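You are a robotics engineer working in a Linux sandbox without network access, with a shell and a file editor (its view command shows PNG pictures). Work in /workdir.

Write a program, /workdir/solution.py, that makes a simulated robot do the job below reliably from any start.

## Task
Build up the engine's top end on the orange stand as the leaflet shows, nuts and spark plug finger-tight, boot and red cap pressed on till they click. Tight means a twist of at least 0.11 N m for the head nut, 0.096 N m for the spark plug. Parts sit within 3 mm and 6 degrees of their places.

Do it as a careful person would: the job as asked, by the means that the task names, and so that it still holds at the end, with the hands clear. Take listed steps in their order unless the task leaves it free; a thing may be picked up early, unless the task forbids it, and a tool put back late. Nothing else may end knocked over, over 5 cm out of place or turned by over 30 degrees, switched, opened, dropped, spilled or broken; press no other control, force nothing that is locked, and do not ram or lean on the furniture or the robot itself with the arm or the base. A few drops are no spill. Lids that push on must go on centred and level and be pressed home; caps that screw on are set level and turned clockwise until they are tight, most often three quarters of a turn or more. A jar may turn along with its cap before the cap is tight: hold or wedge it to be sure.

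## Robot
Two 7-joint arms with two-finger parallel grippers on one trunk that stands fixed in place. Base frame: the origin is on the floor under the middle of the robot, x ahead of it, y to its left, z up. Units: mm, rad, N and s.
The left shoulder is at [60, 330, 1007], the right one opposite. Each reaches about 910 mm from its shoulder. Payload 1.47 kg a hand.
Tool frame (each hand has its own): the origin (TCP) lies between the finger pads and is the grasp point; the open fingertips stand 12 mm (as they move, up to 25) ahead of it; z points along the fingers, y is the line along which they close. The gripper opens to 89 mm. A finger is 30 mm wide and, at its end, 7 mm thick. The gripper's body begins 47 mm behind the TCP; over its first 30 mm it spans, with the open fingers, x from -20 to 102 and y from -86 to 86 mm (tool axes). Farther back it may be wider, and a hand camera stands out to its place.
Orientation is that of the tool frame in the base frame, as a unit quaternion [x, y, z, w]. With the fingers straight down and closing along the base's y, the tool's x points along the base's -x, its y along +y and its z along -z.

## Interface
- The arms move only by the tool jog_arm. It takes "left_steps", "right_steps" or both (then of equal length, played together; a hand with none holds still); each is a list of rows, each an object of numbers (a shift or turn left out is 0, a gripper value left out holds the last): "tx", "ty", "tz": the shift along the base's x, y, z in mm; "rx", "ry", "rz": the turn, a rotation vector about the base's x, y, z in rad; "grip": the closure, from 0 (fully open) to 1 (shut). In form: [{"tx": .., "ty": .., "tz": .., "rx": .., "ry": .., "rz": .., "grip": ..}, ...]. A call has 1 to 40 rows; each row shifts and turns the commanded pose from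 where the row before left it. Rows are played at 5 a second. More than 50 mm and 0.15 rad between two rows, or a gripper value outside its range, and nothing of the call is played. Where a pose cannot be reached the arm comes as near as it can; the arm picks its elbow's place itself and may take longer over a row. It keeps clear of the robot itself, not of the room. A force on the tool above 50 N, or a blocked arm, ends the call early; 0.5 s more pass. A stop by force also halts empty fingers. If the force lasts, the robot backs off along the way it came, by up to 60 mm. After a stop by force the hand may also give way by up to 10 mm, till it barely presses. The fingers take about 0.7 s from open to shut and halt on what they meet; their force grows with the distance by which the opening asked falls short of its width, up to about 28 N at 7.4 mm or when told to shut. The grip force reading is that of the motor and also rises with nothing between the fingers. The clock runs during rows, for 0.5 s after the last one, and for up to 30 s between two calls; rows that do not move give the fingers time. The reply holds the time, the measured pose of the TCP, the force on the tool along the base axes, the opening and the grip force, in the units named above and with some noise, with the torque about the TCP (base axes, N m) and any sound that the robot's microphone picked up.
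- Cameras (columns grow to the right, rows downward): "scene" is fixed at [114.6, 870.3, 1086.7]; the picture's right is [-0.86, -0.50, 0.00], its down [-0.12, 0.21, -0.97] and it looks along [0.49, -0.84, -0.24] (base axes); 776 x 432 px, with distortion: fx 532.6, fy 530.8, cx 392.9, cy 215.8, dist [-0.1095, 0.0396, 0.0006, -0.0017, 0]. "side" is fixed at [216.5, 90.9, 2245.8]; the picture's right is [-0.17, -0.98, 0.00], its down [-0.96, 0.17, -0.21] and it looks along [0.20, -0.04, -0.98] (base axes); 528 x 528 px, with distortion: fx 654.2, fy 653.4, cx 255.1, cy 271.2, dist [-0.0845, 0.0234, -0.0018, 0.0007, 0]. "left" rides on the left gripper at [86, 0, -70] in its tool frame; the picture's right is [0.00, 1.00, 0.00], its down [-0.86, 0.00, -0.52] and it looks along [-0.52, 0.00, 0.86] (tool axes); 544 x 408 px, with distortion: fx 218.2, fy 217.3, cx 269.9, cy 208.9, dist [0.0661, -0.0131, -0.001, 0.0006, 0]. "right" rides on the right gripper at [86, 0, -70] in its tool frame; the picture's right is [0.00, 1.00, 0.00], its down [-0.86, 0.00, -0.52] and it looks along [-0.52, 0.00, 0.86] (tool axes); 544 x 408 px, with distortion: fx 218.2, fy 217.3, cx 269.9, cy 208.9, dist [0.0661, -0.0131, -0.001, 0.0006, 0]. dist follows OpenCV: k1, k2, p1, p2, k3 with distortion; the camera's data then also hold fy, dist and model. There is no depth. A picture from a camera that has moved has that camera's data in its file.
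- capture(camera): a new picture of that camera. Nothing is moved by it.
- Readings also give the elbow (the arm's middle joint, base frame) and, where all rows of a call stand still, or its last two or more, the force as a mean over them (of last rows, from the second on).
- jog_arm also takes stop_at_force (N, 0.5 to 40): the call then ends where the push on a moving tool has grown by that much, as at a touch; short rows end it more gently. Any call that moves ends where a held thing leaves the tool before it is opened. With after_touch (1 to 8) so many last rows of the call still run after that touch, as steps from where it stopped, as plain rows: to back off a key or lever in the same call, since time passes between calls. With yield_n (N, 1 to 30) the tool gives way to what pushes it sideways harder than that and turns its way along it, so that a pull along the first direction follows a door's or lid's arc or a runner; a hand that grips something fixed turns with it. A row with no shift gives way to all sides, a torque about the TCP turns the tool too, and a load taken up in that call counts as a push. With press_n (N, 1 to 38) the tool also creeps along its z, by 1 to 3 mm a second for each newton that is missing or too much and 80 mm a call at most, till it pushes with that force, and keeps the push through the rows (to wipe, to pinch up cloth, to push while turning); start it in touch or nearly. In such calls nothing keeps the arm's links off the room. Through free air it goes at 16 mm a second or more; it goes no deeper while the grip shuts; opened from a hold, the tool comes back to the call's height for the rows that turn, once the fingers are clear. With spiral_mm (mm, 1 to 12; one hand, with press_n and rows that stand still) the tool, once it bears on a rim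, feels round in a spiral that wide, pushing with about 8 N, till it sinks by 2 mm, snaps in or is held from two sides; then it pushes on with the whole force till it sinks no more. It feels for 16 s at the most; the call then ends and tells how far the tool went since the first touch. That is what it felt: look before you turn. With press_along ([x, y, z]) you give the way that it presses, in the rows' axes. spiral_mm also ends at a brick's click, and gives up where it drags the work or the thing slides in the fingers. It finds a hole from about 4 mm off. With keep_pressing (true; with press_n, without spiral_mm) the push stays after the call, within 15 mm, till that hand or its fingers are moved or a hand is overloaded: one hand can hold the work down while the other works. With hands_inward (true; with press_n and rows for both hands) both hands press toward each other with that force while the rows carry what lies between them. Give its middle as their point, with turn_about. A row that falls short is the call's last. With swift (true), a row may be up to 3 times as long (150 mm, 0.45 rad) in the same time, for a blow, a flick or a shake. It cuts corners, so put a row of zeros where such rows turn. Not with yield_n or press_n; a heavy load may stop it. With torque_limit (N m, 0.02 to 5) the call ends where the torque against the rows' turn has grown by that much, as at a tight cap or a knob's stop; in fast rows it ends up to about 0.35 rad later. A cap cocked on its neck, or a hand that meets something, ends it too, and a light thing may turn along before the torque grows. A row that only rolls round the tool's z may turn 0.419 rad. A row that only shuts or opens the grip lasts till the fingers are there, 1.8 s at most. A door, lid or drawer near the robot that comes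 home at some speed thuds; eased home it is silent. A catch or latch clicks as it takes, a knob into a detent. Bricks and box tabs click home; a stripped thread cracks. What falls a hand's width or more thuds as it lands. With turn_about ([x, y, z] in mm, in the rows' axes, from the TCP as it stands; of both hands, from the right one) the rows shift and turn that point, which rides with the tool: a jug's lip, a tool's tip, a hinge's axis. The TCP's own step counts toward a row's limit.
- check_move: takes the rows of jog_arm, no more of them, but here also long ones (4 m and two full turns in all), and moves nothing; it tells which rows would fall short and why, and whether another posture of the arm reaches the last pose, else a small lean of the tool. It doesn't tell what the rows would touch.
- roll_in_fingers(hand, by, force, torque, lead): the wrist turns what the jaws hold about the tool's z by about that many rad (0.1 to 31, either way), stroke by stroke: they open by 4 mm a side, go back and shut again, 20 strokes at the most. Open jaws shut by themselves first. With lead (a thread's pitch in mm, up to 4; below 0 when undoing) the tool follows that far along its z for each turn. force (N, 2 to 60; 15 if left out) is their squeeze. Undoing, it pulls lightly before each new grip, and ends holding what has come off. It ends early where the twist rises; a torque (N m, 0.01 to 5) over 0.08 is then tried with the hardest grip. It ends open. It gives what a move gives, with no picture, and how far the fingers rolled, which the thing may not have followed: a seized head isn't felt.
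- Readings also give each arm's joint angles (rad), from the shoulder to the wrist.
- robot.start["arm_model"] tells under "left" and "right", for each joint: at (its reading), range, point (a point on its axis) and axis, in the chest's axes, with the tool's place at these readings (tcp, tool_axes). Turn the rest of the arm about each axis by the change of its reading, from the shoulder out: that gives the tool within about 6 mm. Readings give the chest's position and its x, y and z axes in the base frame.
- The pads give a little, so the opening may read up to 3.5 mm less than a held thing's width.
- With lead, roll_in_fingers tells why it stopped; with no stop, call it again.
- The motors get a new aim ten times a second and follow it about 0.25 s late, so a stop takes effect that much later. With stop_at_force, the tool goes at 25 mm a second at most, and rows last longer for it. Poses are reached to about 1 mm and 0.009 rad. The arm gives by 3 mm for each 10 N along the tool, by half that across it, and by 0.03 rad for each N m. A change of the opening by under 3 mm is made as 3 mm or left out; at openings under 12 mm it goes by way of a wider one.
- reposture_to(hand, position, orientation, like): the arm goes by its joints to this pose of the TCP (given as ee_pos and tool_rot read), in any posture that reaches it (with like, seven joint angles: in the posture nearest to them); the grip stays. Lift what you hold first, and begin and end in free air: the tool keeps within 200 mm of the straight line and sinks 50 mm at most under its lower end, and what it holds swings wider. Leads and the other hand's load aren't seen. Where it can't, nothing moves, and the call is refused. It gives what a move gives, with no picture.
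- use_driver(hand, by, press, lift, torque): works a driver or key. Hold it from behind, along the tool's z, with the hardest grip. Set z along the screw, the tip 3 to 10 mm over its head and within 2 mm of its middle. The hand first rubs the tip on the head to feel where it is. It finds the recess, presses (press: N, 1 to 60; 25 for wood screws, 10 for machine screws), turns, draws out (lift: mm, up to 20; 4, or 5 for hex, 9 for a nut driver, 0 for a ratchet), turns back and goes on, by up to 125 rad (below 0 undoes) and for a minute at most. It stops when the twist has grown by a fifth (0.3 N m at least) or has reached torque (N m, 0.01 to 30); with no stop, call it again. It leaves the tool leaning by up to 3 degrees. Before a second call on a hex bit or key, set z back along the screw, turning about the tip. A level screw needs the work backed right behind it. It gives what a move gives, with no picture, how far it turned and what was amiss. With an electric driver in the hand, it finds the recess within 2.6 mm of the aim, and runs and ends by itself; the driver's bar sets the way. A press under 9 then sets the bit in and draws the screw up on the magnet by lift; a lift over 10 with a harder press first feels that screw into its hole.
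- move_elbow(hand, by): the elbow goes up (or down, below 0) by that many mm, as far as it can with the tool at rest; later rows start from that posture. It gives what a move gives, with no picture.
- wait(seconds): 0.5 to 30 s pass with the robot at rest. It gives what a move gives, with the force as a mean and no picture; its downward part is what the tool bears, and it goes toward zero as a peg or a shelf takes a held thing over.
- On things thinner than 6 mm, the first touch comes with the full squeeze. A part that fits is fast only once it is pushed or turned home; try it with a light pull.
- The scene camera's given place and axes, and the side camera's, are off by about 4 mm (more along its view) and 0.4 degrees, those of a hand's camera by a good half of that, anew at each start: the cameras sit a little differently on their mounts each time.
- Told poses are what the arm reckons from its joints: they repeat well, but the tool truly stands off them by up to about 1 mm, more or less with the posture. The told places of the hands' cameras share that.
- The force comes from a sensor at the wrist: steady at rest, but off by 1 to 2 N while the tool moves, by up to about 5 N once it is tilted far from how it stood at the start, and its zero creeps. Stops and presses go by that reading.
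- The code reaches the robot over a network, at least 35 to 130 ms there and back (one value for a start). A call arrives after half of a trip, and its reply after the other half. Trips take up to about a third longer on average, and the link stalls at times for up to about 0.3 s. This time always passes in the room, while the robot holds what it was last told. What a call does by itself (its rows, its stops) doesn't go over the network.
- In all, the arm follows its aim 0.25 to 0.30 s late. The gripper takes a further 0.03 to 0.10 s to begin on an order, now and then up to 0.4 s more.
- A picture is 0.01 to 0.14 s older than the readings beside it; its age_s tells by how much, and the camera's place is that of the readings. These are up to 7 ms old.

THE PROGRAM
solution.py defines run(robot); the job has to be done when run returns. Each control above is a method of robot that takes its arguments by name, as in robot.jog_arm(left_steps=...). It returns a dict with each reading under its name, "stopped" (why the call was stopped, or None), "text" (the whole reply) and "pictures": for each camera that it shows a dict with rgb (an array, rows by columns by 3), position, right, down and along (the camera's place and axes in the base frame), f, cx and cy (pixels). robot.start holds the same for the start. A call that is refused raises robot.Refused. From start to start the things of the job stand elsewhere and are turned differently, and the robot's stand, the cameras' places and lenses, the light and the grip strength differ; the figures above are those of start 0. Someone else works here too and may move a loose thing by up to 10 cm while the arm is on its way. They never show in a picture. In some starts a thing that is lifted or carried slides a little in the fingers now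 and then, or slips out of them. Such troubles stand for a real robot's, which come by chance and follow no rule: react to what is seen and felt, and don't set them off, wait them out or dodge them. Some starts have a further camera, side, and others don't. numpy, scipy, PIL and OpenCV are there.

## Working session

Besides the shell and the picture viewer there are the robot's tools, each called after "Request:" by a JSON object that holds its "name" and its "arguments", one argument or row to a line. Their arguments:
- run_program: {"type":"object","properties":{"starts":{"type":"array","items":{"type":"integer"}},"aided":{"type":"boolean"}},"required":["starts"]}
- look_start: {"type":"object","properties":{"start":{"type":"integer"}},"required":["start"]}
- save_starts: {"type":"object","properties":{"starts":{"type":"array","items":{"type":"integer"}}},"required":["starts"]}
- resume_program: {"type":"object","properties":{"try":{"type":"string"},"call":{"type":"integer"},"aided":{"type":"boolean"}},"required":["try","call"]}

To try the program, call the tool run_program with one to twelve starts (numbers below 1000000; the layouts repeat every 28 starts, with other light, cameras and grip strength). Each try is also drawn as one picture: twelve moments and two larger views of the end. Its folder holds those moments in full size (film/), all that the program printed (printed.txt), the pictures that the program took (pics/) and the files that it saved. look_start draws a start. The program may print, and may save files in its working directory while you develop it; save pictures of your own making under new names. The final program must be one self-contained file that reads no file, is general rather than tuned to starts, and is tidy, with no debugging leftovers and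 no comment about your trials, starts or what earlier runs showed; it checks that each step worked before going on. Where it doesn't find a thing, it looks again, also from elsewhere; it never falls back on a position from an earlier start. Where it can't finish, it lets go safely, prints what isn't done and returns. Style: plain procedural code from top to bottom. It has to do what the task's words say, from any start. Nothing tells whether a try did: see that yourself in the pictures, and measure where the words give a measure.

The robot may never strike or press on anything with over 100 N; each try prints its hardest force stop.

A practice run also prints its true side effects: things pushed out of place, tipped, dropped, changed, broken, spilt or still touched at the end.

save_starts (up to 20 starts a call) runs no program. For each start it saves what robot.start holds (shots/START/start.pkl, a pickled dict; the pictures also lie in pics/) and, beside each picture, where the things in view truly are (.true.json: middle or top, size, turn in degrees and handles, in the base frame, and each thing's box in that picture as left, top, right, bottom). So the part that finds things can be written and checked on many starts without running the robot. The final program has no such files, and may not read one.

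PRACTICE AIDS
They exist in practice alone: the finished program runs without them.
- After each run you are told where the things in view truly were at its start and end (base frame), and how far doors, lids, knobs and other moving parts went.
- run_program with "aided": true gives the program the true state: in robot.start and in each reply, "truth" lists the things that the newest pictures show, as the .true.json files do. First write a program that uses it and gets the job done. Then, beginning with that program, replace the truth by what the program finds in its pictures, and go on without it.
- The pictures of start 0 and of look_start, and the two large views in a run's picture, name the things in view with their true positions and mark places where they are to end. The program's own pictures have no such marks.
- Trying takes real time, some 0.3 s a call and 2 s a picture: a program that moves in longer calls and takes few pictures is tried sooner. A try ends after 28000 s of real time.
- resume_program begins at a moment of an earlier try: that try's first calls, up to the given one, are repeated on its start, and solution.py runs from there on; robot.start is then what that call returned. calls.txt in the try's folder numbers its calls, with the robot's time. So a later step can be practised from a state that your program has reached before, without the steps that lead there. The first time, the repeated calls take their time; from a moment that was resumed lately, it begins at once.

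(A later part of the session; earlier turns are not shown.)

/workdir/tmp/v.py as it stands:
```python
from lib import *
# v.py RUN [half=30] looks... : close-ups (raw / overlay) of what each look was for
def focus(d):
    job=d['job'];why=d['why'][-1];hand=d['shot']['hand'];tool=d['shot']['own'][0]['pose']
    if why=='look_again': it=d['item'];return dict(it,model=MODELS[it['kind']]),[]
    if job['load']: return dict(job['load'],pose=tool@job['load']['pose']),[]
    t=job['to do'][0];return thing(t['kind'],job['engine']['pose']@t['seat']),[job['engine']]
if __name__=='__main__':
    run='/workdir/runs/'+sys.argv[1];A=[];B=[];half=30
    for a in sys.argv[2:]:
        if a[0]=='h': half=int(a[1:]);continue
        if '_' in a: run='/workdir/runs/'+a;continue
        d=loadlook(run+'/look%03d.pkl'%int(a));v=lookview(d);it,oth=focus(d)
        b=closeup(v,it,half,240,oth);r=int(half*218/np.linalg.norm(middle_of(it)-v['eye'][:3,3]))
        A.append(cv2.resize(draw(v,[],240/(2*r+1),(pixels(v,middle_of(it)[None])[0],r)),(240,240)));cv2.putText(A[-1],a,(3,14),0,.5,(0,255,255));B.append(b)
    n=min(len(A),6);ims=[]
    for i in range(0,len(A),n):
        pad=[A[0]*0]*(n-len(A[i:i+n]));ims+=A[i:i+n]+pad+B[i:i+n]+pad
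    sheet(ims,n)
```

View /workdir/tmp/a.png

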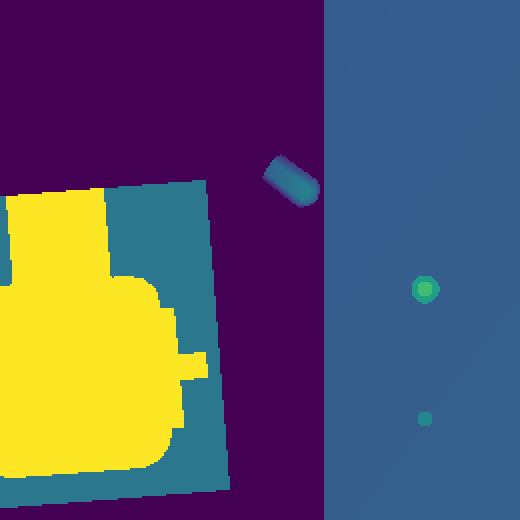

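```bash
cd /workdir/tmp; c(){ grep -B$3 -A$4 "$2" ../runs/024_start$1/log.txt | sed -E 's/ J \[[^]]*\]//; s/ +/ /g; s/\[ /[/g' | grep -v "^ look" | cut -c1-160; echo =====; }; c 61 "fell short" 7 1; c 59 "fell short" 7 1; c 57 "isn't seen" 16 12; c 67 "get hold" 7 0;  c 67 "isn't where" 3 0; W=150 ./lg 024_start55 "STEP 13 " "STEP 17" | grep -v "^ engine\|lower\|load"
```

```text
 load 0.79/0.83/0.83 d [0.1 0.1 0.1] a0.4 [736.8 100.2 831.9] 
 engine 0.82 0.05 [661.8 94.6 740.3] az94.4 tilt0.0 raw [661.8 94.6 740.3] az94.4 tilt0.0
 .127 l j1 [742.3 99.4 852.1] ln14 tw8 F [6.4, 0.1, 5.2] Mz 0.2 op 30.7 
 .128 l j1 [742. 99.3 851.8] ln14 tw8 F [8.7, 0.0, 7.9] Mz 0.3 op 30.7 
 .129 l j1 [742.2 99.5 851.8] ln14 tw9 F [11.9, -0.3, 11.0] Mz 0.38 op 30.7 
 .130 l j1 [742.2 99.4 851.9] ln14 tw8 F [14.8, 0.2, 13.4] Mz 0.5 op 30.7 
## the arm fell short of its pose; trying again
 LAY_DOWN
=====
 load 0.10/0.30/0.06 d [0. 0. 0.] a0.0 [662.6 81.1 986.3] 
 engine 0.43 0.05 [662.2 81.8 740.7] az165.4 tilt0.0 raw [660.6 81.9 740.6] az165.8 tilt0.0
 .890 l j1 [648.5 89.1 989.3] ln90 tw-7 F [-3.3, -0.8, 6.7] Mz 0.11 op 19.6 
 .891 l j1 [648.5 88.9 987.3] ln90 tw-7 F [-3.9, -1.0, 8.8] Mz 0.13 op 19.6 
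 .892 l j1 [647.2 90.2 981.1] ln90 tw-7 F [-1.8, -2.4, 3.6] Mz 0.11 op 19.6 
 .893 l j1 [647.5 89.8 981.6] ln90 tw-8 F [-3.1, -2.0, 0.6] Mz 0.11 op 19.6 
## the arm fell short of its pose; trying again
 LAY_DOWN
=====
 .487 r j1 [612.3 94.9 939.3] ln8 tw49 F [0.3, -0.2, -0.4] Mz 0.01 op 16.7 
 lower to 918.2 drop 12.6
 .488 r j3 [613. 94.9 931.7] ln8 tw49 F [0.3, -0.3, 0.3] Mz 0.0 op 16.7 stopped in row 3 (right hand): FORCE
 lowered True
 .491 r j6 [613. 94.5 971.9] ln8 tw49 F [0.1, -0.4, 0.0] Mz 0.01 op 23.9 
 engine 0.73 0.22 [642.4 51. 740.6] az-93.3 tilt0.0 raw [642.4 51.1 740.1] az-93.3 tilt0.1
 seen washer ['0.16/0.81', '0.14/0.92'] None T[676. 79. 894.] y-94 t0
 .496 r j18 [612.8 85.3 945.7] ln0 tw-60 F [0.1, -0.4, -0.1] Mz 0.0 op 23.9 
 engine 0.59 0.36 [642.6 50.9 740.6] az-93.4 tilt0.0 raw [642.6 50.9 740.8] az-93.4 tilt0.0
 seen washer ['0.21/0.81', '0.17/0.92'] None T[676. 79. 894.] y-94 t0
 .500 r j19 [613.2 84.5 944.6] ln0 tw60 F [0.1, -0.3, 0.0] Mz -0.01 op 23.9 
 engine 0.67 0.22 [642.5 51.2 740.6] az-93.4 tilt0.0 raw [642.5 51.7 740. ] az-93.4 tilt0.2
 seen washer ['0.18/0.81', '0.16/0.92'] None T[676. 79. 894.] y-94 t0
## the washer isn't seen in its place; trying again
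 search {'washer': 1}
 .505 r j18 [389.3 -400.2 1026.2] ln0 tw12 F [0.2, -0.5, 0.1] Mz 0.0 op 23.9 
 .509 l j16 [777.2 84.6 980.4] ln31 tw10 F [0.0, 0.0, 0.1] Mz 0.0 op 88.7 
 .512 l j8 [781.9 249.7 946.2] ln31 tw3 F [-0.1, 0.1, 0.1] Mz -0.02 op 88.7 
 .514 l j9 [781.8 446.1 945.6] ln31 tw-5 F [-0.4, 0.1, 0.1] Mz 0.0 op 88.7 
 .517 l j9 [571.8 444.7 945.3] ln31 tw-6 F [0.2, 0.0, 0.0] Mz 0.0 op 88.7 
 .520 l j9 [571.7 251.3 945.4] ln31 tw5 F [0.0, 0.2, 0.0] Mz 0.0 op 88.7 
=====
 again base gasket 0.83 [638.7 420.5 756.6] az96.2 tilt2.1 d [0. -0.2 -0. ] T[639. 421. 756.] y-174 t2
 plan base gasket left c8.2 [640.2 402.6 769. ] op89 w86
 .219 l j1 [639.5 402.4 791. ] ln2 tw89 F [-0.5, -0.1, 0.1] Mz 0.01 op 88.9 
 .221 l j7 [641. 402.2 766.5] ln2 tw89 F [-0.4, -0.1, 2.7] Mz 0.01 op 88.9 
 .222 l j1 [639.2 402.9 767.7] ln2 tw89 F [-0.3, -0.1, 1.3] Mz 0.0 op 88.9 
 .223 l j1 [640.4 402.9 772. ] ln2 tw89 F [-1.3, -0.1, 6.0] Mz 0.0 op 82.1 
 .226 l j5 [638. 402.9 807.7] ln2 tw89 F [-0.6, -0.5, 0.1] Mz 0.01 op 88.9 
## the fingers didn't get hold of the base gasket; trying again
=====
 plan dowel None
 .323 l j17 [428.8 439.2 799.5] ln31 tw-9 F [-0.9, -0.4, 0.0] Mz 0.03 op 88.9 
## the dowel isn't where it was seen; trying again
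=====
 STEP 13 nut t 716.7 real 1177
 plan nut None
 plan nut None
 plan nut None
 plan nut None
 MAKE_ROOM
 SET_ASIDE
 LAY_DOWN
 .736 r j6 [618.8 -155.6 781.2] ln10 tw73 F [-1.0, -0.2, 0.3] Mz 0.03 op 13.5 @6: FORCE
#110 again nut 0.91 [620.3 -164.9 755.8] az-89.8 tilt90.0 d [1.3 -1.9 -0.] T[593. -281. 755.] y83 t90
#111 again nut 0.93 [620.6 -164.4 755.4] az-89.2 tilt95.2 d [0.4 0.5 -0.5] T[593. -281. 755.] y83 t90
 plan nut None
 plan nut None
## the nut can't be taken as it lies; trying again
 plan nut None
 plan nut None
 plan nut None
 plan nut None
 MAKE_ROOM
 SET_ASIDE
 LAY_DOWN
 .768 r j6 [621.9 -222.2 778.5] ln15 tw19 F [-0.8, -0.9, 0.1] Mz -0.02 op 14.7 @6: FORCE
#114 again nut 0.97 [621.4 -222.8 755.8] az29.7 tilt90.0 d [1.4 0.2 -0.] T[621. -223. 755.] y-60 t90
#115 again nut 0.96 [621.4 -222.4 755.8] az29.9 tilt90.0 d [0. 0.4 -0.] T[621. -223. 755.] y-60 t90
 .789 r j4 [653.8 73.1 924.3] ln82 tw-0 F [1.4, 1.5, 2.8] Mz -0.09 op 14.7 @4: FORCE
## fitted: nut
 STEP 14 nut t 791.6 real 1294
#117 again nut 0.94 [620.2 -164.8 755.8] az-89.2 tilt90.0 d [-0.5 -0.3 0.5] T[593. -281. 755.] y83 t90
#118 again nut 0.93 [620.5 -164.9 755.8] az-90.2 tilt90.0 d [0.4 -0.1 0.] T[593. -281. 755.] y83 t90
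 .819 r j4 [597. 6. 920.] ln90 tw2 F [1.4, 1.7, 2.4] Mz -0.1 op 14.7 @4: FORCE
## fitted: nut
 STEP 15 nut t 821.1 real 1344
 plan nut None
 plan nut None
 MAKE_ROOM
 SET_ASIDE
 plan nut None
 plan nut None
## the nut can't be taken as it lies; trying again
 plan nut None
 plan nut None
 MAKE_ROOM
 SET_ASIDE
 plan nut None
 plan nut None
## the nut can't be taken as it lies; trying again
 plan nut None
 plan nut None
 MAKE_ROOM
 SET_ASIDE
 plan nut None
 plan nut None
 SET_ASIDE
 LAY_DOWN
 .853 r j6 [620.3 -162.7 781.6] ln3 tw-107 F [-0.5, -0.2, 0.8] Mz -0.01 op 13.5 @6: FORCE
#125 again nut 0.94 [621.5 -161.3 755.8] az-89.0 tilt90.0 d [1.5 1.7 0.] T[621. -162. 755.] y1 t90
#126 again nut 0.92 [621.5 -161.6 755.8] az-88.9 tilt90.0 d [-0. -0.3 -0.] T[621. -162. 755.] y1 t90
 .877 r j4 [589.9 74.3 920.5] ln90 tw-18 F [1.3, 2.0, 3.2] Mz -0.22 op 14.7 @4: FORCE
## fitted: nut
 STEP 16 nut t 879.3 real 1437
 plan nut None
 MAKE_ROOM
 SET_ASIDE
 plan nut None
 plan nut None
#128 again nut 0.84 [811.1 -327.2 755.8] az-102.4 tilt90.0 d [0.4 -0.2 -0.8] T[812. -327. 755.] y-11 t90
 plan nut None
 MAKE_ROOM
 SET_ASIDE
 plan nut None
 plan nut None
 DRAG
 SHORT right hand would fall short: row 1, 2 (row 1: the arm is stretched; short by 49.0 mm and 0.175 rad; another posture of the arm reaches the last
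 SHORT right hand would fall short: row 1, 2 (row 1: the arm is stretched; short by 20.0 mm and 0.14 rad; another posture of the arm reaches the last 
 SHORT right hand would fall short: row 2, 3 (row 2: the arm is stretched; short by 40.0 mm and 0.035 rad; another posture of the arm reaches the last
 UNTANGLE
 .900 r j5 [819.9 -326.8 789.7] ln15 tw-0 F [-0.5, 0.1, 1.2] Mz -0.01 op 2.7 @5: FORCE
 plan nut None
 MAKE_ROOM
 SET_ASIDE
 plan nut None
 plan nut None
#131 again nut 0.78 [810.7 -326.9 755.8] az-97.8 tilt90.0 d [0.4 -0.3 -0.] T[811. -327. 755.] y-7 t90
 plan nut None
 MAKE_ROOM
 SET_ASIDE
 plan nut None
 plan nut None
## the nut can't be taken as it lies; trying again
 plan nut None
 MAKE_ROOM
 SET_ASIDE
 plan nut None
 plan nut None
 DRAG
 .916 r j5 [818.3 -326.4 789.8] ln15 tw-0 F [-0.8, 0.3, 1.6] Mz -0.02 op 4.5 @5: FORCE
 plan nut None
 MAKE_ROOM
 SET_ASIDE
 plan nut None
 plan nut None
#135 again nut 0.79 [810.9 -326.7 755.8] az-96.5 tilt90.0 d [0.9 -0.4 0.4] T[811. -327. 755.] y-6 t90
 plan nut None
 MAKE_ROOM
 SET_ASIDE
 LAY_DOWN
 .941 r j6 [625. -160.3 780.9] ln15 tw13 F [-0.7, 0.5, 1.0] Mz -0.04 op 27.6 @6: FORCE
#138 again nut 0.93 [620. -162.6 755.8] az-60.3 tilt90.0 d [0. 0.4 0.] T[620. -163. 755.] y30 t90
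#139 again nut 0.94 [620. -162.8 755.8] az-59.8 tilt90.0 d [-0. -0.2 0.] T[620. -163. 755.] y30 t90
 .967 r j4 [668.7 4.4 920.2] ln90 tw35 F [1.4, 1.1, 2.3] Mz 0.02 op 14.7 @4: FORCE
## fitted: nut
 STEP 17 plug t 969.0 real 1572
```

```bash
cd /workdir/tmp; W=150 ./lg 024_start57 "STEP 9 " "STEP 13" | grep -v "^ engine\|lower\|load"; n=$(grep -B12 "isn't seen" ../runs/024_start57/log.txt | grep -o "look [0-9]*" | cut -d' ' -f2); echo $n; python v.py 024_start57 h22 $n
```

```text
 STEP 9 washer t 403.3 real 681
#58 again washer 0.97 [663.2 -131. 758.6] az-3.2 tilt0.0 d [-0.3 0.2 0.1] T[663. -132. 758.] y-91 t0
#59 again washer 0.94 [663.3 -131.2 758.5] az-5.0 tilt0.0 d [0.1 -0.2 -0.] T[663. -132. 758.] y-91 t0
 .425 r j2 [609.5 11.2 928.4] ln0 tw55 F [0.3, -0.6, 0.2] Mz 0.0 op 16.7 
#61 seen washer ['0.64/0.68', '0.54/0.88'] [0.5 -0.6 0.7] az-0.0 tilt0.5 T[608. 19. 894.] y-6 t0
## fitted: washer
 STEP 10 washer t 426.8 real 718
#62 again washer 0.96 [662.4 -190.9 758.6] az1.5 tilt0.0 d [-0.8 -0.2 -1.1] T[662. -192. 758.] y-91 t0
#63 again washer 0.92 [662.5 -191.4 758.6] az-1.3 tilt0.0 d [0.1 -0.5 -0.] T[662. -192. 758.] y-91 t0
 .446 r j2 [678.1 86.3 931.9] ln15 tw38 F [0.3, -0.5, 0.1] Mz 0.02 op 16.7 @2: FORCE
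#65 seen washer ['0.89/0.87', '0.83/0.90'] [0.8 -1. 1.6] az-0.1 tilt0.7 T[676. 79. 894.] y-94 t0
## fitted: washer
 STEP 11 washer t 448.4 real 751
#66 again washer 0.93 [661.8 -251.1 758.6] az-2.7 tilt0.0 d [-0.8 -0.4 -0.9] T[662. -252. 758.] y-91 t0
#67 again washer 0.85 [661.6 -251.5 758.6] az2.8 tilt0.0 d [-0.2 -0.4 -0.] T[662. -252. 758.] y-91 t0
 .468 r j2 [675.6 21.2 931.9] ln8 tw27 F [0.2, -0.1, -0.2] Mz 0.01 op 16.7 
#69 seen washer ['0.82/0.76', '0.59/0.90'] [0.4 -1. 1.2] az0.0 tilt0.5 T[672. 16. 894.] y-93 t0
## fitted: washer
 STEP 12 washer t 470.3 real 784
#70 again washer 0.94 [661.7 -311.2 758.6] az3.9 tilt0.0 d [-0.4 -0. -0.] T[661. -313. 758.] y-91 t0
#71 again washer 0.92 [661.3 -311.7 758.6] az0.9 tilt0.0 d [-0.4 -0.5 0.] T[661. -313. 758.] y-91 t0
 .488 r j3 [613. 94.9 931.7] ln8 tw49 F [0.3, -0.3, 0.3] Mz 0.0 op 16.7 @3: FORCE
#73 seen washer ['0.16/0.81', '0.14/0.92'] None T[676. 79. 894.] y-94 t0
#74 seen washer ['0.21/0.81', '0.17/0.92'] None T[676. 79. 894.] y-94 t0
#75 seen washer ['0.18/0.81', '0.16/0.92'] None T[676. 79. 894.] y-94 t0
## the washer isn't seen in its place; trying again
 search {'washer': 1}
#86 again washer 0.86 [614.6 194.6 750.5] az-0.7 tilt0.0 d [-3. -0.7 -2.5] T[615. 195. 750.] y5 t180
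#87 again washer 0.81 [614.5 194.4 750.5] az1.7 tilt0.0 d [-0.1 -0.2 -0.] T[615. 195. 750.] y5 t180
 .554 l j7 [606.3 195.8 773.4] ln0 tw0 F [-0.6, 0.1, 0.7] Mz 0.01 op 30.7 @7: FORCE
 .565 l j3 [612.9 91.3 928.6] ln0 tw-70 F [-0.5, -2.5, 0.6] Mz 0.01 op 16.7 @3: FORCE
#89 seen washer ['0.78/0.65', '0.39/0.88'] [-0.4 -0.4 -1.4] az0.1 tilt0.6 T[612. 83. 894.] y-73 t180
## fitted: washer
 STEP 13 nut t 566.8 real 932
73 74 75
```

View /workdir/tmp/a.png

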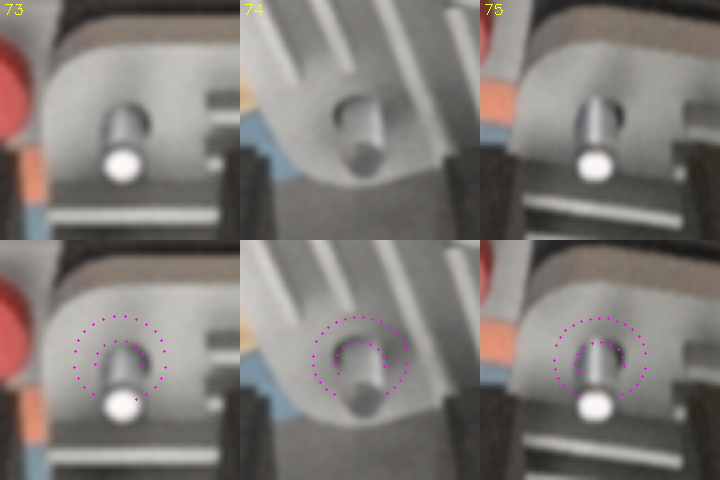

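```bash
cd /workdir; wc -l src/*.py; cat src/a_geometry.py src/b_vision.py src/c_models.py
```

```text
   113 src/a_geometry.py
   217 src/b_vision.py
   149 src/c_models.py
   282 src/d_find.py
   123 src/e_space.py
   373 src/f_plan.py
   158 src/g_motion.py
   272 src/h_look.py
   430 src/i_steps.py
  2117 total
"""Builds the engine's top end on its stand, in the leaflet's order.

Every thing is a small model of convex solids with a pose (a 4 x 4 matrix). The
hand cameras find the poses by laying the models' edges onto the pictures. A
height map of all that was found tells which grasps and ways are free.
Units: mm, N and s; angles in degrees unless they come from or go to the robot.
"""
import contextlib
import functools
import itertools

import cv2
import numpy as np
from scipy.ndimage import maximum_filter1d
from scipy.optimize import linprog
from scipy.spatial import ConvexHull
from scipy.spatial.transform import Rotation, Slerp

HANDS = ("left", "right")
UP = np.array([0.0, 0.0, 1.0])
LEVEL = np.array([1.0, 1.0, 0.0])
DOWN = np.diag([1.0, -1.0, -1.0])  # the tool with its fingers down and its camera toward +x
OPEN = 89.0


class Failed(Exception):
    """A step can't be finished."""


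class Missed(Exception):
    """One try at a step went wrong; it can be tried again."""


# ---------------------------------------------------------------- geometry

def unit(vector):
    return vector / (np.linalg.norm(vector, axis=-1, keepdims=True) + 1e-12)


def turn(axis, degrees):
    return Rotation.from_euler(axis, degrees, degrees=True).as_matrix()


def frame(place=(0, 0, 0), rotation=np.eye(3)):
    pose = np.eye(4)
    pose[:3, :3], pose[:3, 3] = rotation, place
    return pose


def shifted(pose, by):
    return frame(pose[:3, 3] + by, pose[:3, :3])


def apart(rotations, other):
    """The angles between rotations."""
    return np.degrees(np.arccos(np.clip(((rotations * other).sum((-1, -2)) - 1) / 2, -1, 1)))


def carry(pose, points):
    """Takes points from the pose's own axes to those in which the pose is given."""
    return np.asarray(points, float) @ pose[:3, :3].T + pose[:3, 3]


def bearing(vector):
    return np.degrees(np.arctan2(vector[..., 1], vector[..., 0]))


def wrapped(degrees):
    return (degrees + 180) % 360 - 180


def heading(degrees):
    return np.array([np.cos(np.radians(degrees)), np.sin(np.radians(degrees)), 0.0])


def circle(radius, z, x=0.0, y=0.0, sides=24):
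    angle = np.arange(sides) * 2 * np.pi / sides
    return np.c_[x + radius * np.cos(angle), y + radius * np.sin(angle), np.full(sides, z)]


def oblong(x0, x1, y0, y1, z, corner=0.0):
    """A level rectangle with rounded corners, anticlockwise."""
    centres = [(x1 - corner, y1 - corner), (x0 + corner, y1 - corner),
               (x0 + corner, y0 + corner), (x1 - corner, y0 + corner)]
    steps = (0, 30, 60, 90) if corner else (0,)
    return np.array([np.r_[centre, z] + corner * heading(90 * i + step)
                     for i, centre in enumerate(centres) for step in steps])


def solid(*outlines):
    """The convex body round the given outlines: its corners and its bounding planes."""
    corners = np.vstack(outlines)
    return {"corners": corners, "planes": np.unique(ConvexHull(corners).equations.round(3), axis=0)}


def post(radius, z0, z1, x=0.0, y=0.0, sides=24):
    return solid(circle(radius, z0, x, y, sides), circle(radius, z1, x, y, sides))


def block(x0, x1, y0, y1, z0, z1, corner=0.0):
    return solid(oblong(x0, x1, y0, y1, z0, corner), oblong(x0, x1, y0, y1, z1, corner))


def rim(points, shade, depth=0.0, hole=False):
    """A level edge to look for. The shade lies inside it, or round it if it is a hole's."""
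    points = points[::-1] if hole else points
    return {"from": points, "to": np.roll(points, -1, axis=0), "shade": shade, "depth": depth}


def outline(body, shade):
    """The silhouette of a solid, as an edge to look for."""
    return {"body": body, "shade": shade}

# ---------------------------------------------------------------- pictures

WOOD, BENCH = np.array([0.16, 0.25]), np.array([-0.23, -0.14])  # log(R/G), log(G/B) against grey


def ramp(values, low, high):
    return np.clip((values - low) / (high - low), 0, 1)


def log_colours(rgb):
    """Log brightness, log(R/G) and log(G/B) of each pixel."""
    logs = np.log(cv2.GaussianBlur(rgb.astype(np.float32), (0, 0), 0.6) + 8)
    return np.dstack([logs.mean(2), logs[..., 0] - logs[..., 1], logs[..., 1] - logs[..., 2]])


def colour_cast(rgb):
    """A camera's brightness and cast, from the bench top in one of its pictures."""
    colours = log_colours(rgb)[:240].reshape(-1, 3)
    bench = colours[colours[:, 1] + colours[:, 2] < np.percentile(colours[:, 1] + colours[:, 2], 5) + 0.12]
    return np.median(bench, axis=0) - np.r_[-0.18, BENCH]


def shades(rgb, cast):
    """Maps from 0 to 1 of how much each pixel looks like each kind of surface."""
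    light, red, yellow = np.moveaxis(log_colours(rgb) - cast, 2, 0)
    off_wood = np.hypot(red - WOOD[0], yellow - WOOD[1])
    off_bench = np.hypot(red - BENCH[0], yellow - BENCH[1])
    maps = {
        "warm": ramp(red, 0.2, 0.5),
        "red": np.minimum(ramp(red - yellow, 0.3, 0.6), ramp(-yellow, -0.3, -0.15)),
        "copper": np.minimum(ramp(red, 0.22, 0.42), ramp(yellow, 0.15, 0.3)),
        "green": np.minimum(ramp(-red, 0, 0.5), ramp(yellow, -0.05, 0.25)),
        "brass": np.minimum(ramp(yellow, 0.3, 0.62), ramp(yellow - red, 0.15, 0.4)),
        "grey": 1 - ramp(np.abs(red + yellow), 0.05, 0.35),
        "black": 1 - ramp(np.exp(light), 0.25, 0.7),
        "yellow": 1.5 * ramp(yellow, -0.3, 0.7),
        "log light": light,
        "light": ramp(np.exp(light), 0.2, 1.2),
        "wood": 1 - ramp(off_wood, 0.08, 0.2),
        "bench": 1 - ramp(off_bench, 0.08, 0.2),
        "any": cv2.GaussianBlur(rgb.astype(np.float32), (0, 0), 0.6) / np.exp(cast[0]) * 1.5,
    }
    maps["bright grey"] = np.minimum(maps["grey"], 1 - maps["black"])
    maps["white"] = np.minimum(maps["grey"], ramp(light, -0.3, 0.1))
    return {name: values.astype(np.float32) for name, values in maps.items()}


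def told_eye(picture):
    axes = np.array([picture["right"], picture["down"], picture["along"]], float).T
    return frame(picture["position"], Rotation.from_matrix(axes).as_matrix())


def make_view(picture, eye, cast, own=()):
    """A picture with its camera's pose and the robot's own parts that stand in it."""
    return {"eye": eye, "focal": np.array([picture["f"], picture["fy"]]),
            "centre": np.array([picture["cx"], picture["cy"]]), "dist": picture["dist"],
            "size": picture["rgb"].shape[1::-1], "shades": shades(picture["rgb"], cast), "own": list(own)}


def pixels(view, points):
    local = (points - view["eye"][:3, 3]) @ view["eye"][:3, :3]
    x, y = np.moveaxis(local[..., :2] / np.maximum(local[..., 2:], 1), -1, 0)
    k1, k2, p1, p2, k3 = view["dist"]
    r2 = np.minimum(x * x + y * y, 3)
    gain = 1 + r2 * (k1 + r2 * (k2 + r2 * k3))
    bent = np.stack([x * gain + 2 * p1 * x * y + p2 * (r2 + 2 * x * x),
                     y * gain + 2 * p2 * x * y + p1 * (r2 + 2 * y * y)], axis=-1)
    return bent * view["focal"] + view["centre"]


def in_picture(view, spots, margin=3):
    width, height = view["size"]
    return ((spots > margin) & (spots < [width - margin, height - 30 - margin])).all(-1)


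def sample(image, spots):
    spots = np.clip(spots, -9, 4000).astype(np.float32)
    return cv2.remap(image, spots[..., 0], spots[..., 1], cv2.INTER_LINEAR, borderMode=cv2.BORDER_REPLICATE)


def hidden(view, points, things):
    """Which points lie behind a solid of these things, as the camera sees them."""
    eye = view["eye"][:3, 3]
    rays = points - eye
    rays = rays - 3 * unit(rays)
    behind = np.zeros(len(points), bool)
    for thing in things:
        pose = thing["pose"]
        start, ways = (eye - pose[:3, 3]) @ pose[:3, :3], rays @ pose[:3, :3]
        for body in thing["model"]["solids"]:
            gaps = body["planes"][:, :3] @ start + body["planes"][:, 3]
            rates = ways @ body["planes"][:, :3].T + 1e-9
            reach = -gaps / rates
            enters = np.where(rates < 0, reach, 0).max(1)
            behind |= np.maximum(enters, 0) < np.where(rates > 0, reach, 1).min(1, initial=1)
    return behind


def edge_points(view, model, pose, others):
    """Points on the model's edges that the view shows, with their direction and shade."""
    eye = carry(np.linalg.inv(pose), view["eye"][:3, 3])
    points, ways, names = [], [], []
    for edge in model["edges"]:
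        if "body" in edge:
            corners = edge["body"]["corners"]
            spots = pixels(view, carry(pose, corners)).astype(np.float32)
            start = corners[cv2.convexHull(spots, clockwise=True, returnPoints=False).ravel()]
            end = np.roll(start, -1, axis=0)
        else:
            start, end = edge["from"], edge["to"]
            wall_shows = (np.cross(end - start, UP) * (eye - start)).sum(1) > 0
            drop = np.outer(wall_shows, UP) * edge["depth"]
            start, end = start - drop, end - drop
        lengths = np.linalg.norm(pixels(view, carry(pose, end)) - pixels(view, carry(pose, start)), axis=1)
        lengths = np.minimum(lengths, 600) + 1e-6
        count = int(np.clip(lengths.sum() / 2.5, 8, 70))
        along = (np.arange(count) + 0.5) / count * lengths.sum()
        index = np.searchsorted(np.cumsum(lengths), along)
        share = 1 - (np.cumsum(lengths)[index] - along) / lengths[index]
        points.append(start[index] + share[:, None] * (end - start)[index])
        ways.append(unit(end - start)[index])
        names += [edge["shade"]] * count
    points, ways, names = np.vstack(points), np.vstack(ways), np.array(names)
    placed = carry(pose, points)
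    shown = in_picture(view, pixels(view, placed))
    blockers = [{"model": model, "pose": pose}] + view["own"] + list(others)
    shown[shown] = ~hidden(view, placed[shown], blockers)
    return points[shown], ways[shown], names[shown], len(points)


def edge_offsets(view, spots, normals, names, span):
    """How far outward from each spot the picture's edge lies (px), and how clear it is."""
    steps = np.arange(-span - 1.5, span + 1.6, 0.5)
    lines = spots[:, None] + steps[:, None] * normals[:, None]
    falls = np.zeros((len(spots), len(steps) - 4))
    colours = sample(view["shades"]["any"], lines)
    contrast = np.abs(colours[:, :-4] - colours[:, 4:]).max(2)
    for name in set(names):
        chosen = names == name
        falls[chosen] = contrast[chosen] * (1.0 if name == "any" else 0.5 if name in ("warm", "yellow") else 0.0)
        if name != "any":
            values = sample(view["shades"][name], lines[chosen])
            falls[chosen] += values[:, :-4] - values[:, 4:]
    steps, rows = steps[2:-2], np.arange(len(spots))
    best = 1 + (falls * np.exp(-0.5 * (steps / span) ** 2))[:, 1:-1].argmax(1)
    before, at, after = (falls[rows, best + i] for i in (-1, 0, 1))
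    between = np.clip((before - after) / np.minimum(2 * (before - 2 * at + after), -1e-6), -1, 1)
    return steps[best] + 0.5 * between, ramp(at, 0.03, 0.25)


def likeness(model, pose, views, others, shifts=np.zeros((1, 3))):
    """How well the model's marked surfaces have their shades, from 0 to 1, for each shift of its pose."""
    values = [np.full((len(shifts), 3), 0.7 if model["marks"] else 1.0)]
    for mark, view in itertools.product(model["marks"], views):
        points, normals = carry(pose, mark["points"]), mark["normals"] @ pose[:3, :3].T
        shown = (normals * unit(view["eye"][:3, 3] - points)).sum(1) > 0.25
        shown &= in_picture(view, pixels(view, points)) & (normals[:, 2] > 0.7 if mark["upper"] else True)
        points = points[shown]
        points = points[~hidden(view, points, [{"model": model, "pose": pose}] + view["own"] + list(others))]
        if len(points):
            values.append(sample(view["shades"][mark["shade"]], pixels(view, points + shifts[:, None])))
    return np.hstack(values).mean(1)


def fit(model, guess, views, spread, others=(), spans=(6, 4, 3, 2, 2)):
    """Moves a model from the guessed pose onto its edges in the views.

    spread says how far off the guess may be: mm along and degrees about the base's axes.
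    Returns the pose, the share of its edges that was found, and the share that was in sight.
    """
    firmness = 1 / np.r_[spread[:3], np.radians(spread[3:]), 0.4] ** 2
    middle = carry(guess, model["middle"])
    change, pose, score, in_sight = np.zeros(7), guess, 0.0, 0.0
    for round_, span in enumerate(spans):
        if round_ % 2 == 0:
            edges = [edge_points(view, model, pose, others) for view in views]
            in_sight = max(len(points) / total for points, _, _, total in edges)
        matrix, pull, found = np.diag(firmness), -firmness * change, []
        for view, (points, ways, names, _) in zip(views, edges):
            if len(points) < 6:
                continue
            placed = carry(pose, points)
            spots = pixels(view, placed)
            slopes = np.stack([pixels(view, placed + axis) - spots for axis in np.eye(3)], axis=-1)
            tangents = unit(np.einsum("nij,nj->ni", slopes, ways @ pose[:3, :3].T))
            normals = np.c_[-tangents[:, 1], tangents[:, 0]]
            offsets, clear = edge_offsets(view, spots, normals, names, span)
            offsets -= change[6]
            shift = np.einsum("ni,nij->nj", normals, slopes)
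            rows = np.c_[shift, np.cross(placed - middle - change[:3], shift), np.ones(len(spots))]
            weights = clear / (1 + (offsets / (0.35 * span)) ** 2) ** 2 * 4 / span
            matrix += rows.T @ (rows * weights[:, None])
            pull += rows.T @ (offsets * weights)
            found.append(clear * np.exp(-0.5 * (offsets / 0.8) ** 2))
        if not found:
            return guess, 0.0, 0.0
        change += np.linalg.solve(matrix, pull)
        rotation = Rotation.from_rotvec(change[3:6]).as_matrix() @ guess[:3, :3]
        pose = frame(middle + change[:3] - rotation @ model["middle"], rotation)
        score = float(np.concatenate(found).mean())
    return pose, score * (0.3 + 0.7 * likeness(model, pose, views, others)[0]), in_sight


def true_mount(pictures, told, opening):
    """Where a hand camera truly sits in its tool's frame, from the open fingers in its pictures."""
    lines = np.array([[(14.9, -53.0, -8), (14.9, -53.0, -24)], [(14.9, -52.1, 9), (14.9, -52.1, -2)],
                      [(14.9, -48, 10.7), (14.9, -50.5, 10.7)], [(-10, -44.4, 10.6), (10, -44.4, 10.6)],
                      [(-14.4, -44.4, -21), (-14.4, -44.4, 7)]]) + [0, 44.4 - opening / 2, 0]
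    lines = np.vstack([lines, lines[:, ::-1] * [1, -1, 1]])
    fingers = {"solids": [], "marks": [], "middle": told[:3, 3],
               "edges": [{"from": line[:1], "to": line[1:], "shade": "finger", "depth": 0} for line in lines]}
    blurred = np.mean([picture["rgb"] for picture in pictures], axis=0)
    view = make_view(dict(pictures[0], rgb=blurred), told, np.array([5.0, 0, 0]))
    view["shades"]["finger"] = -view["shades"]["any"].mean(2)
    pose, score, _ = fit(fingers, np.eye(4), [view], [3, 3, 3, 0.06, 0.06, 0.1], spans=(14, 10, 6, 3, 2, 2))
    return np.linalg.inv(pose) @ told if score > 0.5 else told

# ---------------------------------------------------------------- models
# A part's own frame: the origin is the middle of its underside as it is fitted, z is up.

STUDS = [(32, -32), (-32, 32), (32, 32), (-32, -32)]  # the first two take the dowels
BOARD = 9.0         # heights over the bench
PLATE = 12.0
DECK = 76.0
STUD_TOP = 167.0
NECK_TOP = 75.0
NECK = (0, -73)
GASKET = 1.4        # thicknesses
BARREL = 60.0
HEAD_PLATE = 14.0
HEAD = 25.5


def model(solids, edges=(), marks=()):
    corners = np.vstack([body["corners"] for body in solids])
    middle = np.array([0, 0, (corners[:, 2].min() + corners[:, 2].max()) / 2])
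    return {"solids": solids, "edges": list(edges), "marks": list(marks), "middle": middle, "corners": corners}


def face_mark(points, shade, side=1):
    """Points of a level face that show a shade to a camera which sees that face."""
    return {"points": points, "normals": np.tile(UP * side, (len(points), 1)), "shade": shade, "upper": False}


def side_mark(radius, heights, shade):
    """Points round a shiny cylinder; only those on its upper side show the shade."""
    points = np.vstack([circle(radius, z, sides=12) for z in heights])
    return {"points": points, "normals": unit(points * [1, 1, 0]), "shade": shade, "upper": True}


def sideways(radius, x0, x1, z):
    """A cylinder along x."""
    return solid(*[circle(radius, x, sides=16)[:, [2, 0, 1]] + [0, 0, z] for x in (x0, x1)])


def engine_model():
    studs = [solid(circle(3.8, DECK, x, y, 12), circle(3.8, STUD_TOP - 4.5, x, y, 12), circle(3, STUD_TOP, x, y, 12))
             for x, y in STUDS]
    solids = [block(-75, 75, -92, 62, 0, PLATE), block(-43, 43, -43, 43, PLATE, DECK, 8), post(23.5, DECK, 117),
              block(-24, 24, -92, -42, PLATE, 63), post(13, 63, NECK_TOP, *NECK),
              sideways(30, -54, 54, 42), sideways(6, -68, 68, 42)] + studs
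    return model(solids, [rim(oblong(-43, 43, -43, 43, DECK, 8), "any")] + [outline(stud, "any") for stud in studs])


def gasket_model(shade):
    holes = [circle(26.5, GASKET)] + [circle(6.5, GASKET, x, y) for x, y in STUDS]
    return model([block(-43, 43, -43, 43, 0, GASKET, 10)],
                 [rim(oblong(-43, 43, -43, 43, GASKET, 10), shade, GASKET)]
                 + [rim(hole, shade, GASKET, hole=True) for hole in holes])


def barrel_model():
    port = sideways(13, 40, 58, 30)
    port_top = np.array([[x, y, 30 + np.sqrt(169 - y * y)] for x in (52, 54, 56) for y in (-8, -4, 0, 4, 8)])
    holes = [circle(23.75, BARREL)] + [circle(radius, BARREL, *stud)
                                       for radius, stud in zip((6.2, 6.2, 4.5, 4.5), STUDS)]
    edges = [rim(oblong(-43.2, 43.2, -43.2, 43.2, BARREL, 10), "light")]
    return model([block(-43, 43, -43, 43, 0, BARREL, 10), block(-46, 46, -46, 46, 8, 53, 12), port],
                 edges + [rim(hole, "light", hole=True) for hole in holes], [face_mark(port_top, "grey")])


def head_model():
    plate = block(-47.7, 47.7, -47.7, 47.7, 0, HEAD_PLATE, 15)
    fins = [(x, 46.5, HEAD) for x in (-19, -9.5, 0, 9.5, 19)] + [(x, 17, HEAD - 2) for x in (-38, -28.3, 28.3, 38)]
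    solids = [plate, post(13, HEAD_PLATE, HEAD)] + [block(x - 1.2, x + 1.2, -y, y, HEAD_PLATE, z) for x, y, z in fins]
    holes = [circle(5.2, HEAD)] + [circle(4.5, HEAD_PLATE, x, y) for x, y in STUDS]
    edges = [outline(plate, "any")] + [rim(hole, "light", hole=True) for hole in holes]
    edges += [rim(oblong(x - 1.2, x + 1.2, -y, y, z), "light") for x, y, z in fins if abs(x) > 15]
    return model(solids, edges, [face_mark(circle(9, HEAD), "grey")])


def round_model(profile, shade):
    """A convex turned part, from the radius, height and number of sides at each step of its profile."""
    body = solid(*[circle(radius, z, sides=sides) for radius, z, sides in profile])
    return model([body], [outline(body, shade)])


def dowel_model():
    body = post(5.8, 0, 16)
    marks = [side_mark(5.8, (4, 8, 12), "bright grey")]
    for z, side in ((0, -1), (16, 1)):
        marks += [face_mark(circle(5.3, z, sides=12), "bright grey", side),
                  face_mark(circle(1.5, z, sides=12), "black", side)]
    return model([body], [outline(body, "any"), rim(circle(4, 16), "light", hole=True), rim(circle(4, 0), "light")],
                 marks)


def washer_model():
    return model([post(8.5, 0, 2)], [rim(circle(8.5, 2), "warm", 2), rim(circle(4.5, 2), "warm", hole=True)])


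def plug_model():
    thread, ceramic, terminal = post(5, 0, 12), post(5.3, 28, 51), post(1.9, 51, 59.5)
    return model([thread, post(6.5, 12, 17.5), post(9.2, 17.5, 28, sides=6), ceramic, terminal],
                 [outline(body, "any") for body in (thread, ceramic, terminal)],
                 [side_mark(5.3, (33, 40, 47), "bright grey"), side_mark(5, (3, 8), "grey")])


def board_model(side, holders):
    """A parts board with two rails toward one side and its white holders (x, y, radius, height)."""
    rails = [block(x - 3, x + 3, 76 * side - 39, 76 * side + 39, BOARD, BOARD + 8) for x in (41, 109)]
    posts = [post(radius, BOARD, BOARD + height, x, y, 12) for x, y, radius, height in holders]
    tops = np.array([[x, y, BOARD + height] for x, y, radius, height in holders if radius < 4])
    return model([block(-150, 150, -150, 150, 0, BOARD)] + rails + posts,
                 [rim(oblong(-150, 150, -150, 150, BOARD), "wood", BOARD)] + [outline(body, "grey") for body in posts],
                 [face_mark(tops, "white")])


BOARDS = [board_model(1, [(-45, y, 3.3, 5) for y in (80, 20, -40, -100)] + [(-108, -90, 9.5, 13)]),
          board_model(-1, [(x, y, radius, height) for y in (100, 40, -20, -80)
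                           for x, radius, height in ((-100, 3.3, 5), (-35, 6.5, 8), (-35, 3.3, 12))])]

MODELS = {
    "engine": engine_model(),
    "barrel": barrel_model(),
    "head": head_model(),
    "base gasket": gasket_model("green"),
    "head gasket": gasket_model("warm"),
    "cap": round_model([(15.4, 0, 24), (15.4, 13.5, 24)], "warm"),
    "boot": round_model([(9.75, 0, 24), (9.75, 37, 24), (5.5, 44, 24)], "black"),
    "nut": round_model([(7.5, 0, 6), (7.5, 23, 6), (5, 26, 12), (2.5, 27.5, 12)], "yellow"),
    "plug": plug_model(),
    "washer": washer_model(),
    "dowel": dowel_model(),
}


def fingertip(opening):
    """How far ahead of the TCP the fingertips stand."""
    return 12 + 55 * (np.sqrt(1 - ((opening / 2 - 8.98) / 55) ** 2) - 0.7644)


def finger_solids(opening, closed=None):
    """Both fingers at an opening, or the room they sweep as they close from there."""
    closed = closed or opening
    inner, half, tip = closed / 2, opening / 2, fingertip(closed)
    solids = [block(-15, 15, inner, half + 7.2, tip - 40, tip),
              block(-15, 15, inner, half + 13, tip - 40, tip - 9),
              solid(oblong(-15, 15, half, half + 20, tip - 38), oblong(-15, 15, 15, half + 40, tip - 60),
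                    oblong(-15, 15, 15, half + 40, tip - 78))]
    return solids + [solid(body["corners"] * [1, -1, 1]) for body in solids]


HAND_SOLIDS = [block(-20, 20, -50, 50, -83, -47), block(-30, 30, -50, 50, -140, -86), post(46, -300, -135, sides=12),
               block(-56, -28, -25, 25, -127, -86), block(66, 106, -20, 20, -92, -50),
               solid(oblong(70, 95, -8, 8, -80), oblong(25, 45, -8, 8, -130))]
```

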